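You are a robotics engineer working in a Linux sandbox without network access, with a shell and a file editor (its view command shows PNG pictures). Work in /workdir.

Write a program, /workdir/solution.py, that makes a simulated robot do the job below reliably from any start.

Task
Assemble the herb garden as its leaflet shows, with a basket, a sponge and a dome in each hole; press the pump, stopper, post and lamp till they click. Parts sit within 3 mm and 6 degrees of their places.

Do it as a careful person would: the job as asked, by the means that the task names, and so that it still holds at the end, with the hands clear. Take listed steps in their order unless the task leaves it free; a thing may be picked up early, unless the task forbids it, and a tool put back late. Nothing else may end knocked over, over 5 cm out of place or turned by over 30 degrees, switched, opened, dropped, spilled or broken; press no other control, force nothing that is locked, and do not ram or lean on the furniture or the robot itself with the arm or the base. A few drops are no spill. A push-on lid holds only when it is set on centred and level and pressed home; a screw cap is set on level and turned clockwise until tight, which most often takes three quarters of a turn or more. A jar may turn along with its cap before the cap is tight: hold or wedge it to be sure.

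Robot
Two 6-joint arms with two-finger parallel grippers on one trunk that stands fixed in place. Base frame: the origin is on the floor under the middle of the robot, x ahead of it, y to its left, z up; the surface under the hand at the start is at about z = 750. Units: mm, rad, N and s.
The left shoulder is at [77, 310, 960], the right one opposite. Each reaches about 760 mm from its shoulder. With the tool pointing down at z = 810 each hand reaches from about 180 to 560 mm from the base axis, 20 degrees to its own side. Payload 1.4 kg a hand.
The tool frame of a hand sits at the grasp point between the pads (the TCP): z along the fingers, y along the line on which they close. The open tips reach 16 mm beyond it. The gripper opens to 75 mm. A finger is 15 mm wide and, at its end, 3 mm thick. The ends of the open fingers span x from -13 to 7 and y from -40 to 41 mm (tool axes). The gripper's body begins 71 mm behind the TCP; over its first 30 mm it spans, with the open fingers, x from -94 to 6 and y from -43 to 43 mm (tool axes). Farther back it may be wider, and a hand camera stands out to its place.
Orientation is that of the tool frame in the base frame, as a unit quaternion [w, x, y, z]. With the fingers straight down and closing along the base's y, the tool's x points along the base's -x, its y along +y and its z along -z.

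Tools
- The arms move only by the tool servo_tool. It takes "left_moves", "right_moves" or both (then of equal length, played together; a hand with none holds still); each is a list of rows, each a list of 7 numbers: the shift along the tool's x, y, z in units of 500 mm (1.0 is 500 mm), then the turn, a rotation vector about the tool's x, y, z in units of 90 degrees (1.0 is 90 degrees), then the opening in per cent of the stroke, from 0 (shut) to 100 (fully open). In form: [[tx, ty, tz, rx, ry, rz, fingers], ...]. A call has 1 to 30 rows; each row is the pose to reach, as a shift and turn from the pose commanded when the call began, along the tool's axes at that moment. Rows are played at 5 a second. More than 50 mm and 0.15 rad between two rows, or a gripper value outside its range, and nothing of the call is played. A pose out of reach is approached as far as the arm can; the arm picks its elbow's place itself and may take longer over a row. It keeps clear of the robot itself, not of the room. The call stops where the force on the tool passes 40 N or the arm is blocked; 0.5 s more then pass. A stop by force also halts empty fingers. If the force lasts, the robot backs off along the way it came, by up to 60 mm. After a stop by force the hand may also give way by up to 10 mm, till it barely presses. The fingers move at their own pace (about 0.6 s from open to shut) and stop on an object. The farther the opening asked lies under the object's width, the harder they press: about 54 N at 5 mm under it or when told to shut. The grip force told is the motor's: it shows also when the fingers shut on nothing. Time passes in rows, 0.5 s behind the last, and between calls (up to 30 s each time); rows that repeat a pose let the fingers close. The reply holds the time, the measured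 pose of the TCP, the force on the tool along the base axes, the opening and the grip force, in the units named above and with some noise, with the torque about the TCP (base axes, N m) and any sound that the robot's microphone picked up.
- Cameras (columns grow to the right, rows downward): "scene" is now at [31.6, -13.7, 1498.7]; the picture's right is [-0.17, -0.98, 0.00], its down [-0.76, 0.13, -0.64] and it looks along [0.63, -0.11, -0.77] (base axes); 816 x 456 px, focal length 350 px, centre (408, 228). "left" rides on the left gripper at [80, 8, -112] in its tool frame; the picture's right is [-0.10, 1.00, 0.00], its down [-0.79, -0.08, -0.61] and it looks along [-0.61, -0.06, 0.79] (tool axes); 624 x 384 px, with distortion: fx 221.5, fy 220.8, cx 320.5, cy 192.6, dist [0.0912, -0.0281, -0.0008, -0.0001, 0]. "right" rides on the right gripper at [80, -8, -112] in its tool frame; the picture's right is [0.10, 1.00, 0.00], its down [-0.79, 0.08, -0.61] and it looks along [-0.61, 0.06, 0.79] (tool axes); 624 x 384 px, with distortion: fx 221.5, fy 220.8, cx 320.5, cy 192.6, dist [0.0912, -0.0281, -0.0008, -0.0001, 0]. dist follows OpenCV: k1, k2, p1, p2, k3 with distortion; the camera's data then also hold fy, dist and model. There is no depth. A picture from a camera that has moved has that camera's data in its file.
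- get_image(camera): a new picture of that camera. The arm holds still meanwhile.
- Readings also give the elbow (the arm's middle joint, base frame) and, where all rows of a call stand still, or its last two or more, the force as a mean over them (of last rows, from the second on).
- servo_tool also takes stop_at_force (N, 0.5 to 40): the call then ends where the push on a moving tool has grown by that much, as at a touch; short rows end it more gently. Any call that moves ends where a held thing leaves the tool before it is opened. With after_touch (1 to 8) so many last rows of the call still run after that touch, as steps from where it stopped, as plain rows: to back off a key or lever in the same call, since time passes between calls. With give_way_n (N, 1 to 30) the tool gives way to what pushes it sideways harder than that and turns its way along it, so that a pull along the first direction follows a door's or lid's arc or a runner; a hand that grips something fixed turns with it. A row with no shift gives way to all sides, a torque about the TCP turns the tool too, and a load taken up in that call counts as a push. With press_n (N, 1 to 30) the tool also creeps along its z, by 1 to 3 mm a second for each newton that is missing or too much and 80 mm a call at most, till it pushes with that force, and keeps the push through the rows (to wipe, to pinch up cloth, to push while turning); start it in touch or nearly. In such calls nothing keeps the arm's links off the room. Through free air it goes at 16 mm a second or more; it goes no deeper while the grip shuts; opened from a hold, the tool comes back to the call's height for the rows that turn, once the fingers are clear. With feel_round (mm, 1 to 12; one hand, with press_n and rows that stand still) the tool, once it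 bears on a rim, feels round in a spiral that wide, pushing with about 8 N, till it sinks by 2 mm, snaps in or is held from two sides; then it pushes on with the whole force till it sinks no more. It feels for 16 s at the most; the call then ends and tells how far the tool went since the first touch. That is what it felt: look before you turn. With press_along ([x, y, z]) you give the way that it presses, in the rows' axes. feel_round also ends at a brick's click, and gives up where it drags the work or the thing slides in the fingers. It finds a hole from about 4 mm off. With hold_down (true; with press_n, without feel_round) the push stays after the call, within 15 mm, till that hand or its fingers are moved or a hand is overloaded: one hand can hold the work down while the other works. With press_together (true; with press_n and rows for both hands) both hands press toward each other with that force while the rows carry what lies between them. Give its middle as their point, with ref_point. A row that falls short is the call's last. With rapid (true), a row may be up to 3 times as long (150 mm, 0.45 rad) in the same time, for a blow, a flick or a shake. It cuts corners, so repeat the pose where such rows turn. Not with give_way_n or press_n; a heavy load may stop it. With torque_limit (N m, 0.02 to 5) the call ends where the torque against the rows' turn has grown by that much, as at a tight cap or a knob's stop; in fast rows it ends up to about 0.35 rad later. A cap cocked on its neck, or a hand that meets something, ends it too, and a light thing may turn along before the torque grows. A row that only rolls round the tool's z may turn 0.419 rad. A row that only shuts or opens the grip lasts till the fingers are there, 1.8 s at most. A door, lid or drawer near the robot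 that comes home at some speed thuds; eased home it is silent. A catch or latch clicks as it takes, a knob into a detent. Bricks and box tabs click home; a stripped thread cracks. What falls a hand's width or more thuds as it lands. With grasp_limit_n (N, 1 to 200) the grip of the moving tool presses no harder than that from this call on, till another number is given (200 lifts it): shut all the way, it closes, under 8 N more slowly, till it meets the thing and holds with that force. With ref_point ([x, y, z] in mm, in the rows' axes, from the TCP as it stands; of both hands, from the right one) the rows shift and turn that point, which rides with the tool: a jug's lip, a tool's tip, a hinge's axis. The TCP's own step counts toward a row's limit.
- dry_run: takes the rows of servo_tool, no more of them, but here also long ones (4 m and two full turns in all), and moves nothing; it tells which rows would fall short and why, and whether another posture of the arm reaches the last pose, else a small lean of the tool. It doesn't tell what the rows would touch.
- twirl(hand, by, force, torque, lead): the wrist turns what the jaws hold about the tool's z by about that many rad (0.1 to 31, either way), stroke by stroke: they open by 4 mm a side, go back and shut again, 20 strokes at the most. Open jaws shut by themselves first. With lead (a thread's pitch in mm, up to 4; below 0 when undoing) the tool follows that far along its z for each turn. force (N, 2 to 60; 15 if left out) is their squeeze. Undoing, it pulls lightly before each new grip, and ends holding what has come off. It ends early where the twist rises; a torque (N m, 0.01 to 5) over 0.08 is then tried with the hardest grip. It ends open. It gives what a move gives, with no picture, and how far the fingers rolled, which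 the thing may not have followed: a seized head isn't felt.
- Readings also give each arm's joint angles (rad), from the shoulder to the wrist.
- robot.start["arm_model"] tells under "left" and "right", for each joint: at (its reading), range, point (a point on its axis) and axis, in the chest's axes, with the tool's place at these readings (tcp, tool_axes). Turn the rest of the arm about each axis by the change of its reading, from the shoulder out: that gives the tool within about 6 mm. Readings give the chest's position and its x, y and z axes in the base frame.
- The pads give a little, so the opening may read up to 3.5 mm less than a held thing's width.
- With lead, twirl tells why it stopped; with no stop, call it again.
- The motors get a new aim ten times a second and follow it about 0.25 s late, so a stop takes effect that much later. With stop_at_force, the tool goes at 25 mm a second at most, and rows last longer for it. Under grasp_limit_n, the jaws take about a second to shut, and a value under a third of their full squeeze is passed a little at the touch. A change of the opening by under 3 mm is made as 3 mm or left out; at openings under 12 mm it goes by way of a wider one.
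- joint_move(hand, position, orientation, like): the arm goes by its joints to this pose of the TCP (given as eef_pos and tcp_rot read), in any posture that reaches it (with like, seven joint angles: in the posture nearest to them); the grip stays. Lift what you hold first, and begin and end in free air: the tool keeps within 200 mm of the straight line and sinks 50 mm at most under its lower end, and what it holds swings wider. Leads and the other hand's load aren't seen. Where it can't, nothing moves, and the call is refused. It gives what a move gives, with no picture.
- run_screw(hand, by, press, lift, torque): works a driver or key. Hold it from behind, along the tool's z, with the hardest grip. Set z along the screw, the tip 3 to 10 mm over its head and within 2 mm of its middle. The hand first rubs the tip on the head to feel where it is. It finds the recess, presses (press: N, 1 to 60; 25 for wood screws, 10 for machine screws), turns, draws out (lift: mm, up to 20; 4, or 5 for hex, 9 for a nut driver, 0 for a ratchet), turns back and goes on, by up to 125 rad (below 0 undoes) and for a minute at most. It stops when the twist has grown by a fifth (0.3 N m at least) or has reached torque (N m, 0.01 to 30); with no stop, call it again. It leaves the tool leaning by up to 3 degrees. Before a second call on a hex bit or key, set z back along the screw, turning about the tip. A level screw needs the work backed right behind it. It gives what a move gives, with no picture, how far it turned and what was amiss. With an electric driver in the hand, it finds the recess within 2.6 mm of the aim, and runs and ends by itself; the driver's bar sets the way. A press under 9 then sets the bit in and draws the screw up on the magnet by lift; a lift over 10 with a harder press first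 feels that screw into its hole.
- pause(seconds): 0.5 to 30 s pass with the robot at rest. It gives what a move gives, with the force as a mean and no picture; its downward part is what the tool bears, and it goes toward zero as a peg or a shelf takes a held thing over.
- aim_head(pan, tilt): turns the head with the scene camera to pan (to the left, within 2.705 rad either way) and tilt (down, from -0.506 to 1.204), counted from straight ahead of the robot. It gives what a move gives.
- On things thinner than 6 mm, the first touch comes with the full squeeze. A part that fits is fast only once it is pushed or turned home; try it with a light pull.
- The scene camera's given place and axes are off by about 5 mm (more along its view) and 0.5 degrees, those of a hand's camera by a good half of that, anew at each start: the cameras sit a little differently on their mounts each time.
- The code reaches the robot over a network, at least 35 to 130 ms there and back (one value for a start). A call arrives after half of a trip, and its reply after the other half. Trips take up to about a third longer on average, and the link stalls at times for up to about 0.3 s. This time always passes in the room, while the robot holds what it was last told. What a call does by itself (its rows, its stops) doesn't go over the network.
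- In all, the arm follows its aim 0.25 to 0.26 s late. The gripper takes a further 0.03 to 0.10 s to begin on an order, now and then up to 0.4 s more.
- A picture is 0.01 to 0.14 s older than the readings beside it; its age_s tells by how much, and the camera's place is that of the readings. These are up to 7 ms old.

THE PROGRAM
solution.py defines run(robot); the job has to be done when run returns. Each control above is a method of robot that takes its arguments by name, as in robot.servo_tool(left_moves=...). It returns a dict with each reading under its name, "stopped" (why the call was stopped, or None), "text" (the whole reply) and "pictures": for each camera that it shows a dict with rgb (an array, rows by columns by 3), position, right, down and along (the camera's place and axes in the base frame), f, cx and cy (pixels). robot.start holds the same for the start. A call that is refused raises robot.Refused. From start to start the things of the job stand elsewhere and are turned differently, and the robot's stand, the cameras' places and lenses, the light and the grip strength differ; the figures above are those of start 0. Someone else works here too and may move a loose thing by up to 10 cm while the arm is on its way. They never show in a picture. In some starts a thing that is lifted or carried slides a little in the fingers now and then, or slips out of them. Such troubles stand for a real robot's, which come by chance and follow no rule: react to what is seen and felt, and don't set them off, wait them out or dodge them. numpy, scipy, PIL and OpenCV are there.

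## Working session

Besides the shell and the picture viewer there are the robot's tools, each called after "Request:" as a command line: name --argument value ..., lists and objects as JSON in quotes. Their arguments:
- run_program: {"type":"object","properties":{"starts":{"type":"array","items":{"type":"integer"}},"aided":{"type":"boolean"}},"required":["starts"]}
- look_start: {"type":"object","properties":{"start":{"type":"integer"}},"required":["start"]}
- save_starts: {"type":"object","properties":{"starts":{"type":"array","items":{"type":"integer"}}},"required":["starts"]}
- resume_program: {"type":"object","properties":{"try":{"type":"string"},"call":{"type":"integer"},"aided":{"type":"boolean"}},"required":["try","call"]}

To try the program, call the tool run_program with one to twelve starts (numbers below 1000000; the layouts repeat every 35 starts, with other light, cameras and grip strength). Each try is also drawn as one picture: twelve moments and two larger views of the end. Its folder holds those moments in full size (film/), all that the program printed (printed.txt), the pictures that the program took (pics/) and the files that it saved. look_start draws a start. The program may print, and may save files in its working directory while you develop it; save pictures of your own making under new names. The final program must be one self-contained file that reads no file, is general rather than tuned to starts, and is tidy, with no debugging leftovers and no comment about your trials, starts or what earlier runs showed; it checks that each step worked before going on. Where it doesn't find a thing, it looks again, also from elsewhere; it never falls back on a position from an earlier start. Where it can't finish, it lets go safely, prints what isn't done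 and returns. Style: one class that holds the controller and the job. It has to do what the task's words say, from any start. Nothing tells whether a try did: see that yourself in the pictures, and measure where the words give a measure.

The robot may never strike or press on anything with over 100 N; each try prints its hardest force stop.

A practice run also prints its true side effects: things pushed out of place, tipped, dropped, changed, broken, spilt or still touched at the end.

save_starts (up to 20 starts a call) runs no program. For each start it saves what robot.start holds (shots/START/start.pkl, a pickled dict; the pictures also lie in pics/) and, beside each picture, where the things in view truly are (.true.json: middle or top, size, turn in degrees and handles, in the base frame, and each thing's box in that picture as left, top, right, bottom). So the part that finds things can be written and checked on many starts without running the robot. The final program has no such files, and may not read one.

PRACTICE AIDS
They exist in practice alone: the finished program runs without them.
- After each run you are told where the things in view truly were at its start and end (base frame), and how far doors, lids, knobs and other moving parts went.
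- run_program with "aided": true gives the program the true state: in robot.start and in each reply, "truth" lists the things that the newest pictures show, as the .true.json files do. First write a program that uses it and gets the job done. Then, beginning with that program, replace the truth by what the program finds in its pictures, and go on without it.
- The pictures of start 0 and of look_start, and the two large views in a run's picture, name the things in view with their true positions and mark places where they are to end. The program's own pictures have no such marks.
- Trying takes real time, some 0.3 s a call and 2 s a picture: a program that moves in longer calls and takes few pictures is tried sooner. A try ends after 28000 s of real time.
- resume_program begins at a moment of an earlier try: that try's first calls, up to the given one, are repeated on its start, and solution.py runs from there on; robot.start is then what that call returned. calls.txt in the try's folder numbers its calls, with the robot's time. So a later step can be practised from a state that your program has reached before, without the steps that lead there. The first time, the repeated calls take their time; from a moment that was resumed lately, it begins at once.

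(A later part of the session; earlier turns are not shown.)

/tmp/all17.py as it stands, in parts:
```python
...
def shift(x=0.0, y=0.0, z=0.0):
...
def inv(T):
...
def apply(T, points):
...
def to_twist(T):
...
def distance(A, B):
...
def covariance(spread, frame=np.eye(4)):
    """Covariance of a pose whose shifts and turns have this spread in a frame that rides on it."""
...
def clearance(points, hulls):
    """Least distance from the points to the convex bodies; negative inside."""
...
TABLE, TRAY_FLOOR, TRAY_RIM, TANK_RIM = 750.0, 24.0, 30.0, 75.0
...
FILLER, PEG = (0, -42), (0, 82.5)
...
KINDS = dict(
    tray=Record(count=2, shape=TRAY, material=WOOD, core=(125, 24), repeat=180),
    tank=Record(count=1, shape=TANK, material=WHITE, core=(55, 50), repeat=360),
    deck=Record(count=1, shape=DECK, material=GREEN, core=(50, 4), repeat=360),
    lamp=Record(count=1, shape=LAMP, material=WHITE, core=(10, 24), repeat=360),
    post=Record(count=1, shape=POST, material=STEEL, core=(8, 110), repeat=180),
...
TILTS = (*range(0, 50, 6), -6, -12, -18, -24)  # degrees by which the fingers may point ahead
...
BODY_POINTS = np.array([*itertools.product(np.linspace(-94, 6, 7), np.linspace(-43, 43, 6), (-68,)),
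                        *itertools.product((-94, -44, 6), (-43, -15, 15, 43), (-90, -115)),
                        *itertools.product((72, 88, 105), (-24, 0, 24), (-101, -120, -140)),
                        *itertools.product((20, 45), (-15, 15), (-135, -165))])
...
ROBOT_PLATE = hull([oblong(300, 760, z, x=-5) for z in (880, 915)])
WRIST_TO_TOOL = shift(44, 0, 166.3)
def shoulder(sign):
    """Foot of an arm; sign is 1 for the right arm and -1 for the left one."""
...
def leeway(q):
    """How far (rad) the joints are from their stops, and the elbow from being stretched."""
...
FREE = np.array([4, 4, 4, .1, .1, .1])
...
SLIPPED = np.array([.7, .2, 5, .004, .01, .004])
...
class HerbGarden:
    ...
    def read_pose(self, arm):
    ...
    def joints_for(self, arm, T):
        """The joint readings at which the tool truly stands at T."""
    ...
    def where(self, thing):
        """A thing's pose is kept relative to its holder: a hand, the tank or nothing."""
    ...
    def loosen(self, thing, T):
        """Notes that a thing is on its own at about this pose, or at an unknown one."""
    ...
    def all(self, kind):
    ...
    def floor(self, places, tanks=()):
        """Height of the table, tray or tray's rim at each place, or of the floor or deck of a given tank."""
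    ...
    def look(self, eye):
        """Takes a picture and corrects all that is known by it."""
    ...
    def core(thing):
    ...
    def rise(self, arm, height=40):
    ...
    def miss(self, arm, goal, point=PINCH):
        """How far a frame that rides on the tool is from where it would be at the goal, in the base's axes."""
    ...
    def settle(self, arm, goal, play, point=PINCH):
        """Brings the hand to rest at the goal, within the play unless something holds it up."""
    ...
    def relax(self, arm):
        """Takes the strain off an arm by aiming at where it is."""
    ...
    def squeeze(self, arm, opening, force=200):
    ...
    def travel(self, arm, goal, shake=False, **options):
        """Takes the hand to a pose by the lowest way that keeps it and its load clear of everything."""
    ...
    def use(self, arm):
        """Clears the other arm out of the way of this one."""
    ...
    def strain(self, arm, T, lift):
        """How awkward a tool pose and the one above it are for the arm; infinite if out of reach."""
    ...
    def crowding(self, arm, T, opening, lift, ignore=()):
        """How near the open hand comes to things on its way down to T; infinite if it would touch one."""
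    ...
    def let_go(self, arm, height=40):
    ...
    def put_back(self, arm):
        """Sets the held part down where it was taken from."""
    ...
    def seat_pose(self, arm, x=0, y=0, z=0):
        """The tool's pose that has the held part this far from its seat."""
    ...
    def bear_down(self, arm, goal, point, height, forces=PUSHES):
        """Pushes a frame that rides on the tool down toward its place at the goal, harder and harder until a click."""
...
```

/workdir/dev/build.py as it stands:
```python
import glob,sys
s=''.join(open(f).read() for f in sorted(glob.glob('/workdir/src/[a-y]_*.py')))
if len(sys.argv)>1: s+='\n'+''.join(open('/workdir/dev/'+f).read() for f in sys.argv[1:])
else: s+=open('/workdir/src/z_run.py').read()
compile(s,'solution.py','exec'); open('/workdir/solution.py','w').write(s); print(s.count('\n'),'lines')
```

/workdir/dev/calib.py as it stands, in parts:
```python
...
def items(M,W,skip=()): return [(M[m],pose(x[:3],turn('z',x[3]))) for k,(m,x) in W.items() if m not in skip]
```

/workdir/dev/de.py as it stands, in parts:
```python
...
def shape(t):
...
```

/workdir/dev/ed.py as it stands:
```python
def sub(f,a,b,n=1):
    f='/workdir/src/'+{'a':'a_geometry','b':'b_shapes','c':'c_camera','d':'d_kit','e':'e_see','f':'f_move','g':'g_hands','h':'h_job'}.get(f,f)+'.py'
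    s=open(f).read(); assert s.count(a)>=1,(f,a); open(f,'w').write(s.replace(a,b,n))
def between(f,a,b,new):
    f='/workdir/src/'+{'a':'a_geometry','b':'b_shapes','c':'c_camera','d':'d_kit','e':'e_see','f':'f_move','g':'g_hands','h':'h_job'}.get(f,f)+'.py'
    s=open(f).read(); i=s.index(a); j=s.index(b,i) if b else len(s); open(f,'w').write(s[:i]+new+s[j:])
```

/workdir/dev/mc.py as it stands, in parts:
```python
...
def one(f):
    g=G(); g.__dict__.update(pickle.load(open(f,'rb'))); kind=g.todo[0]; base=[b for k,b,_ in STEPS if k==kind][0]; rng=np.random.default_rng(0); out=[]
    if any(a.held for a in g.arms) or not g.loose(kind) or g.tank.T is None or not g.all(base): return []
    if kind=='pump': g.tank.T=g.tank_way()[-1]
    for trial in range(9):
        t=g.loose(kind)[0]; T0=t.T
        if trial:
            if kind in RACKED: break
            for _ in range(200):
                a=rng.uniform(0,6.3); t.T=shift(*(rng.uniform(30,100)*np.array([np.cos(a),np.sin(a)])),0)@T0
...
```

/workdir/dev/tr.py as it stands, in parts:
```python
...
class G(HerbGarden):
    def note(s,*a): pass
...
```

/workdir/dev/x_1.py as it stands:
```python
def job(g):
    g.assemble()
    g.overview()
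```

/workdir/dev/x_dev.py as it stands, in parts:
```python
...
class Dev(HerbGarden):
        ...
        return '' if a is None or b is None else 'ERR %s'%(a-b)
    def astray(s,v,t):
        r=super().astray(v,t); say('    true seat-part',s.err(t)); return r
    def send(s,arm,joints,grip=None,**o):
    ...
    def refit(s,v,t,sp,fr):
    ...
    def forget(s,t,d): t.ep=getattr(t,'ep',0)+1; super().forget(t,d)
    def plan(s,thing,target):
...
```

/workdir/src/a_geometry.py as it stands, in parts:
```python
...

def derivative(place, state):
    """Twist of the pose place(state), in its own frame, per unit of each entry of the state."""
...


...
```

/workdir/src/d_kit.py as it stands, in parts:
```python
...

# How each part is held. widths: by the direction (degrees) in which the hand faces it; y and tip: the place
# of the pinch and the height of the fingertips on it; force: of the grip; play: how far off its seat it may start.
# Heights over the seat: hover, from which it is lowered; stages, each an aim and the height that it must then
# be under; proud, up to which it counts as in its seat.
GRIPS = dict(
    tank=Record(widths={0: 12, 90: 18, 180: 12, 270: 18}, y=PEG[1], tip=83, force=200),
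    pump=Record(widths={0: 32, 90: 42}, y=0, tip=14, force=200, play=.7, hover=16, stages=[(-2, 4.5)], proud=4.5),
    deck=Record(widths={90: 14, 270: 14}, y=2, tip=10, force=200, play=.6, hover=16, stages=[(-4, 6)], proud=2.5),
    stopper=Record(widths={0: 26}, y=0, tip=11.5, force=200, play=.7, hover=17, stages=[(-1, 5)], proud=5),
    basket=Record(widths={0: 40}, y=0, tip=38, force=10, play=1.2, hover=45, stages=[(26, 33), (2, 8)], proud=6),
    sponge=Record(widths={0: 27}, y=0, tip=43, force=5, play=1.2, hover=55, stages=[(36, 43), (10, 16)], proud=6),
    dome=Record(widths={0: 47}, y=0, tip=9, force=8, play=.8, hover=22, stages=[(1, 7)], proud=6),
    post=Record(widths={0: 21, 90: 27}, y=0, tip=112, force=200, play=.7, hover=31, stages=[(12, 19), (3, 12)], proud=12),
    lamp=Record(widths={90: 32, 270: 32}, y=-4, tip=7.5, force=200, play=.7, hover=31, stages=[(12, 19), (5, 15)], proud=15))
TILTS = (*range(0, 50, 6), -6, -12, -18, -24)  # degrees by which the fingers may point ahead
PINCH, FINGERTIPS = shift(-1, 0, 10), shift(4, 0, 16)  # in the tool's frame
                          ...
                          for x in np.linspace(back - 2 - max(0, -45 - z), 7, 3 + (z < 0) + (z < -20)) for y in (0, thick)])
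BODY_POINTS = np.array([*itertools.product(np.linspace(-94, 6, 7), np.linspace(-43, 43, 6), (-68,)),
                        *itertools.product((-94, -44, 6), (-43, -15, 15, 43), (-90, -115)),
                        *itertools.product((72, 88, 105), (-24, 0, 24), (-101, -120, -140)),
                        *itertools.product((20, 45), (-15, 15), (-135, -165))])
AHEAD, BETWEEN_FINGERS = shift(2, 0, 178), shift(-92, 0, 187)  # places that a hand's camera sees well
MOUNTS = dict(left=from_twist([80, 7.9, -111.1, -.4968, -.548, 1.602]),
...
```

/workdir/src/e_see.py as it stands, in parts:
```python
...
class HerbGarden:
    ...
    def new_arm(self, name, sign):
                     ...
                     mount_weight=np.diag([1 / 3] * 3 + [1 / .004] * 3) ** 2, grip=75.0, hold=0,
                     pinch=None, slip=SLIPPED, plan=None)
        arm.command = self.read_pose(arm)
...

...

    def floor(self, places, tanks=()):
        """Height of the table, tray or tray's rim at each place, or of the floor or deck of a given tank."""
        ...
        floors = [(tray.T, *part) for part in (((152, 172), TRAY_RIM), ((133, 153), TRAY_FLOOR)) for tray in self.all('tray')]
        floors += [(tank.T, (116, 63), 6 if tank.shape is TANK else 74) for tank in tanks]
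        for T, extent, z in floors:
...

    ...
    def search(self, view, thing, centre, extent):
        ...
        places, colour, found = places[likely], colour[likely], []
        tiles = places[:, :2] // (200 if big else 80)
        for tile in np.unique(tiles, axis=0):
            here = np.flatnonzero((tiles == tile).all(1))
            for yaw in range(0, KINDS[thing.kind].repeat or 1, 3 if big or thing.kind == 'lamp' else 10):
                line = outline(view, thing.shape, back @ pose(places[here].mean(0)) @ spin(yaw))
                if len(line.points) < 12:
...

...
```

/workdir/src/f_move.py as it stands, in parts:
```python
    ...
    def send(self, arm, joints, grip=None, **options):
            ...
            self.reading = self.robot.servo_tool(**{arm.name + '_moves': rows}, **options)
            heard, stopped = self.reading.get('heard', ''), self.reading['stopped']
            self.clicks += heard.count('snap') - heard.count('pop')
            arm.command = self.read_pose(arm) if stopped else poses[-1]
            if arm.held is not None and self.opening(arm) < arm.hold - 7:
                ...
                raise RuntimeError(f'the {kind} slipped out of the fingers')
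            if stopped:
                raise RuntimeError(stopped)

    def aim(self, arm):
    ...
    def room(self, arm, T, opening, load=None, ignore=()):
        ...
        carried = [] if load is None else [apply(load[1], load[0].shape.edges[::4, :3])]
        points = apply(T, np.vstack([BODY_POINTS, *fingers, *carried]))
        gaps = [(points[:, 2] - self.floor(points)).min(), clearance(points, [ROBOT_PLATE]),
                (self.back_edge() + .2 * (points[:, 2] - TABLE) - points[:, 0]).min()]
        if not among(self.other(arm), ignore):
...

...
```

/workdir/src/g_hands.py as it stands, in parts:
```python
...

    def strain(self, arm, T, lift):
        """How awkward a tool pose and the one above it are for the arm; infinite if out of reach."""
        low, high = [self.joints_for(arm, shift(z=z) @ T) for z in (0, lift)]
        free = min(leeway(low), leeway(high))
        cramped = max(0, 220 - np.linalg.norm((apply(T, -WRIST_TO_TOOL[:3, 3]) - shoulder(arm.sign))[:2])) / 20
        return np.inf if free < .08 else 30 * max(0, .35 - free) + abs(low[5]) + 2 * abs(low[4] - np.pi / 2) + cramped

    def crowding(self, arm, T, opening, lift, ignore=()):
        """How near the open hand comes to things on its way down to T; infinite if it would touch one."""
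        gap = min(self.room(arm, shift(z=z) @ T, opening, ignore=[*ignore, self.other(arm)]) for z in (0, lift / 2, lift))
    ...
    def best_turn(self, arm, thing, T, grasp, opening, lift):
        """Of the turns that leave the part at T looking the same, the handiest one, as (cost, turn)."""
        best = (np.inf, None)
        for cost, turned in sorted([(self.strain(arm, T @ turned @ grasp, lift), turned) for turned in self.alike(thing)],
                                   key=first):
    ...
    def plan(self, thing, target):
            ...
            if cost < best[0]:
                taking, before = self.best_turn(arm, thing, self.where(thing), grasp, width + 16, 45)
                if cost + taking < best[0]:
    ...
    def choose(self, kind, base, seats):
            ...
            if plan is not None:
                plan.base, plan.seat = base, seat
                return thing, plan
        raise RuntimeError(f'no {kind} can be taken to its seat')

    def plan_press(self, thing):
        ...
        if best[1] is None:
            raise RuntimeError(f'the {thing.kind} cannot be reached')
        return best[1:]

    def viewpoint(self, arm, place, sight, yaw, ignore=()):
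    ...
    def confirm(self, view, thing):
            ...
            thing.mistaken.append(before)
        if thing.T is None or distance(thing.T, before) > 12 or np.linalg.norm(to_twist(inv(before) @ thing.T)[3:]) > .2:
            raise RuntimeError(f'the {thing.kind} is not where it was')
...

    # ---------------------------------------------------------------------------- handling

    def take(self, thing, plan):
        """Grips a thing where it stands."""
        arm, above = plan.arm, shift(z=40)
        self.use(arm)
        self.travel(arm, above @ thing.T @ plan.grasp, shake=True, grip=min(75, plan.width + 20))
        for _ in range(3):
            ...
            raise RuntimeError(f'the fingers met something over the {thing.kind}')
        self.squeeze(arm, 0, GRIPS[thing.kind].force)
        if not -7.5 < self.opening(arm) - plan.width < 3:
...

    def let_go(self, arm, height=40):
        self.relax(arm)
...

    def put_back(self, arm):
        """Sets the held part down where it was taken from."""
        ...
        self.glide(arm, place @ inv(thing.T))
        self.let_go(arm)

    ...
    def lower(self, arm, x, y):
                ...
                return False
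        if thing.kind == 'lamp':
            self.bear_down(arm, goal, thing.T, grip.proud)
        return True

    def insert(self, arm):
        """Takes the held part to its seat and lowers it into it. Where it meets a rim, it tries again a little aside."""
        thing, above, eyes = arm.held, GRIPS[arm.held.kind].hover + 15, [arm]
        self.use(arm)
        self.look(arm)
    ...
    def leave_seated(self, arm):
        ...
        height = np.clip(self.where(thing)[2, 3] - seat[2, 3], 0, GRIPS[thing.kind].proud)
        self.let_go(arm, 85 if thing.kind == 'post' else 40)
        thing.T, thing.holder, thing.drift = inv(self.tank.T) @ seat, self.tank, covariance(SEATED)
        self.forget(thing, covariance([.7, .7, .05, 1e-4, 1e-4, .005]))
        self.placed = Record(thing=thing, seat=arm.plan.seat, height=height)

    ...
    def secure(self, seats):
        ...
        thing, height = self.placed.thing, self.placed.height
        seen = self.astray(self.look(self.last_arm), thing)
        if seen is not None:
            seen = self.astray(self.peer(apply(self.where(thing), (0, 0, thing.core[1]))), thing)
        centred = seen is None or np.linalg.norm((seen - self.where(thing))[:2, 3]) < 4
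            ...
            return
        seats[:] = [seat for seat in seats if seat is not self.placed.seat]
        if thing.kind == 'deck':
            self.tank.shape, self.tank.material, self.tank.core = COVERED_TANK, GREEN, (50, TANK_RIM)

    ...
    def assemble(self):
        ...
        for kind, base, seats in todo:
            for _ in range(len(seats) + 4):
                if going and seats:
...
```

```bash
cd /workdir/dev; rm -rf ../src_old4; cp -r ../src ../src_old4; cat > e.py <<'EOF'
from ed import *
# lifts
between('d','# How each part is held.','TILTS =','''# How each part is held. widths: by the direction (degrees) in which the hand faces it; y and tip: the place
# of the pinch and the height of the fingertips on it; lift: how far above that the fingers are clear of it;
# force: of the grip; play: how far off its seat it may start. Heights over the seat: hover, from which it is
# lowered; stages, each an aim and the height that it must then be under; proud, up to which it counts as seated.
GRIPS = dict(
    tank=Record(widths={0: 12, 90: 18, 180: 12, 270: 18}, y=PEG[1], tip=83, lift=40, force=200),
    pump=Record(widths={0: 32, 90: 42}, y=0, tip=14, lift=46, force=200, play=.7, hover=16, stages=[(-2, 4.5)], proud=4.5),
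    deck=Record(widths={90: 14, 270: 14}, y=2, tip=10, lift=40, force=200, play=.6, hover=16, stages=[(-4, 6)], proud=2.5),
    stopper=Record(widths={0: 26}, y=0, tip=11.5, lift=40, force=200, play=.7, hover=17, stages=[(-1, 5)], proud=5),
    basket=Record(widths={0: 40}, y=0, tip=38, lift=40, force=10, play=1.2, hover=45, stages=[(26, 33), (2, 8)], proud=6),
    sponge=Record(widths={0: 27}, y=0, tip=43, lift=40, force=5, play=1.2, hover=55, stages=[(36, 43), (10, 16)], proud=6),
    dome=Record(widths={0: 47}, y=0, tip=9, lift=46, force=8, play=.8, hover=22, stages=[(2, 7.5)], proud=5),
    post=Record(widths={0: 21, 90: 27}, y=0, tip=112, lift=88, force=200, play=.7, hover=31, stages=[(12, 19), (3, 12)], proud=12),
    lamp=Record(widths={90: 32, 270: 32}, y=-4, tip=7.5, lift=40, force=200, play=.7, hover=31, stages=[(12, 19), (5, 15)], proud=15))
''')
between('d','BODY_POINTS =','AHEAD,','''BODY_POINTS = np.array([*itertools.product(np.linspace(-94, 6, 7), np.linspace(-43, 43, 6), (-68,)),
                        *itertools.product((-94, -44, 6), (-43, -15, 15, 43), (-90, -115))])
CAMERA_POINTS = np.array([*itertools.product((72, 88, 105), (-24, 0, 24), (-101, -120, -140)),
                          *itertools.product((20, 45), (-15, 15), (-135, -165))])
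''')
sub('f',"""        points = apply(T, np.vstack([BODY_POINTS, *fingers, *carried]))
        gaps = [(points[:, 2] - self.floor(points)).min(), clearance(points, [ROBOT_PLATE]),
""","""        points = apply(T, np.vstack([BODY_POINTS, CAMERA_POINTS, *fingers, *carried]))
        gaps = [(points[:, 2] - self.floor(points, rims=True)).min(), clearance(points, [ROBOT_PLATE]),
                clearance(apply(T, BODY_POINTS), [ROBOT_PLATE]) - 28,
""")
between('e','    def floor(','        floors +=','''    def floor(self, places, tanks=(), rims=False):
        """Height of the table or tray at each place, or of the floor or deck of a given tank, or near a tray's rim."""
        height = np.full(np.shape(places)[:-1], TABLE)
        parts = [((152, 172), TRAY_RIM), ((133, 153), TRAY_FLOOR)] if rims else [((140, 160), TRAY_FLOOR)]
        floors = [(tray.T, *part) for part in parts for tray in self.all('tray')]
''')
sub('e',"""            for yaw in range(0, KINDS[thing.kind].repeat or 1, 3 if big or thing.kind == 'lamp' else 10):
""","""            for yaw in yaws:
""")
sub('e',"""        tiles = places[:, :2] // (200 if big else 80)
""","""        tiles = places[:, :2] // (200 if big else 80)
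        turns = (48, 135) if thing.kind == 'tray' else (0, KINDS[thing.kind].repeat or 1)  # trays stand lengthwise
        yaws = range(*turns, 3 if big or thing.kind == 'lamp' else 10)
""")
sub('f',"""            heard, stopped = self.reading.get('heard', ''), self.reading['stopped']
""","""            heard, stopped, short = self.reading.get('heard', ''), self.reading['stopped'], 'out of reach' in self.reading['text']
""")
sub('f',"self.read_pose(arm) if stopped else poses[-1]","self.read_pose(arm) if stopped or short else poses[-1]")
sub('f',"""            if stopped:
                raise RuntimeError(stopped)
""","""            if stopped or distance(arm.command, poses[-1]) > 25:
                raise RuntimeError(stopped or 'a pose is out of reach')
""")
sub('e',"pinch=None, slip=SLIPPED, plan=None)","pinch=None, slip=SLIPPED, plan=None, tried=[])")
between('g','    def strain(','    def crowding(','''    def strain(self, arm, T, lift):
        """How awkward a tool pose and the one above it are for the arm, or if it was tried in vain; infinite if out of reach."""
        low, high = [self.joints_for(arm, shift(z=z) @ T) for z in (0, lift)]
        free = min(leeway(low), leeway(high))
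        cramped = max(0, 220 - np.linalg.norm((apply(T, -WRIST_TO_TOOL[:3, 3]) - shoulder(arm.sign))[:2])) / 20
        tried = 2 * sum(distance(T, other) < 30 and angle_between(T, other) < .4 for other in arm.tried)
        return np.inf if free < .08 else 30 * max(0, .35 - free) + abs(low[5]) + 2 * abs(low[4] - np.pi / 2) + cramped + tried

''')
sub('a','def derivative(','''def angle_between(A, B):
    return np.arccos(np.clip(((A[:3, :3] * B[:3, :3]).sum() - 1) / 2, -1, 1))


def derivative(''')
sub('g',"np.linalg.norm(to_twist(inv(before) @ thing.T)[3:]) > .2","angle_between(thing.T, before) > .2")
sub('g',"""        best = (np.inf, None)
        for tilt, arm, (side, width) in itertools.product(TILTS, self.arms, GRIPS[thing.kind].widths.items()):""","""        best, grip = (np.inf, None), GRIPS[thing.kind]
        for tilt, arm, (side, width) in itertools.product(TILTS, self.arms, grip.widths.items()):""")
sub('g',"grasp, width + 16, 45)","grasp, width + grip.lift / 2 - 6, grip.lift)")
sub('g',"""                plan.base, plan.seat = base, seat
""","""                plan.base, plan.seat = base, seat
                plan.arm.tried += [thing.T @ plan.grasp, self.where(base) @ seat @ plan.turn @ plan.grasp]
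""")
sub('g',"""cannot be reached')
        return best[1:]""","""cannot be reached')
        best[1].tried.append(self.where(thing) @ best[2])
        return best[1:]""")
sub('g',"""        arm, above = plan.arm, shift(z=40)
        self.use(arm)
        self.travel(arm, above @ thing.T @ plan.grasp, shake=True, grip=min(75, plan.width + 20))""","""        arm, grip = plan.arm, GRIPS[thing.kind]
        above = shift(z=grip.lift)
        self.use(arm)
        self.travel(arm, above @ thing.T @ plan.grasp, shake=True, grip=min(75, plan.width + grip.lift / 2))""")
sub('g',"self.squeeze(arm, 0, GRIPS[thing.kind].force)","self.squeeze(arm, 0, grip.force)")
between('g','    def let_go(','    def put_back(','''    def let_go(self, arm):
        thing = arm.held
        self.relax(arm)
        self.loosen(thing, self.where(thing))
        self.squeeze(arm, min(75, arm.hold + 15))
        self.rise(arm, GRIPS[thing.kind].lift)

''')
sub('g',"self.let_go(arm, 85 if thing.kind == 'post' else 40)","self.let_go(arm)")
sub('g',"""        if thing.kind == 'lamp':
            self.bear_down(arm, goal, thing.T, grip.proud)
        return True
""","""        if thing.kind == 'lamp':
            self.bear_down(arm, goal, thing.T, grip.proud)
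        if thing.kind == 'dome':
            self.settle(arm, self.seat_pose(arm, z=1.5), 1, thing.T)
            self.note('centred', arm, self.seat_pose(arm), thing.T)
            return np.linalg.norm(self.miss(arm, self.seat_pose(arm, z=1.5), thing.T)[:3]) < 3.5
        return True
""")
sub('g',"""        self.forget(thing, covariance([.7, .7, .05, 1e-4, 1e-4, .005]))
        self.placed = Record(thing=thing, seat=arm.plan.seat, height=height)""","""        play = 2 if thing.kind == 'dome' else .7
        self.forget(thing, covariance([play, play, .05, 1e-4, 1e-4, .005]))
        self.placed = Record(thing=thing, base=arm.plan.base, seat=arm.plan.seat, height=height)""")
between('g','    def astray(','    # ---------------------------------------------------------------------------- handling','''    def astray(self, view, thing, slack=1.0):
        """The pose in which a view shows the part just placed out of its seat, or None if it sits there."""
        seated, middle = thing.T, shift(z=thing.core[1])
        aside = np.linalg.norm((self.where(thing) - self.where(self.placed.base) @ self.placed.seat)[:2, 3])
        self.refit(view, thing, FREE, middle)
        seen, likeness = self.where(thing), self.likeness(view, thing)
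        off, thing.T = to_twist(inv(seated @ middle) @ thing.T @ middle), seated
        self.note('seated %s %.2f -> %.2f %s %s aside %.1f' % (thing.kind, self.likeness(view, thing), likeness, off[:3], np.degrees(off[3:]), aside))
        tipped = np.hypot(*off[3:5]) * thing.core[0] * (thing.kind == 'deck')
        excess = max(np.hypot(*off[:2]) / 4, (off[2] + tipped) / GRIPS[thing.kind].proud, .3 / (likeness + 1e-6))
        return seen if excess > slack or thing.kind == 'dome' and aside > 2.7 else None

''')
sub('g',"seen = self.astray(self.look(self.last_arm), thing)\n        if seen is not None:\n            seen = self.astray(self.peer","seen = self.astray(self.look(self.last_arm), thing, .55 if thing.kind == 'dome' else 1)\n        if seen is not None:\n            seen = self.astray(self.peer")
sub('g',"""        seats[:] = [seat for seat in seats if seat is not self.placed.seat]
""","""        seats[:] = [seat for seat in seats if seat is not self.placed.seat]
        self.left.tried, self.right.tried = [], []
""")
EOF
python3 e.py; sed -i 's/def astray(s,v,t):/def astray(s,v,t,k=1):/; s/r=super().astray(v,t);/r=super().astray(v,t,k);/' x_dev.py
sed -i "s/g=G(); g.__dict__.update(pickle.load(open(f,'rb')));/g=G(); g.__dict__.update(pickle.load(open(f,'rb'))); g.left.tried=g.right.tried=[];/; s/Pool(4)/Pool(2)/" mc.py; sed -i 's/Pool(4)/Pool(2)/' tr.py
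python3 build.py x_dev.py x_1.py; time python3 tr.py 021;  time python3 mc.py '021'
```

```text
1647 lines
12 min 0.61 bad []
deck plain 11 0 moved 88 0 []
lamp plain 8 0 moved 64 0 []
post plain 10 0 moved 80 0 []
stopper plain 11 0 moved 88 0 []
dome plain 10 0 moved 80 0 []
basket plain 11 0 moved 0 0 []
sponge plain 10 0 moved 0 0 []
pump plain 12 0 moved 96 0 []
real	0m5.583s
user	0m9.384s
sys	0m0.382s

real	0m37.769s
user	1m8.679s
sys	0m0.163s
```

```bash
cd /workdir/dev; python3 - <<'EOF'
from ed import *
sub('g',"range(len(seats) + 4)","range(len(seats) + 6)")
EOF
python3 build.py x_dev.py x_1.py
```

```text
1647 lines
```

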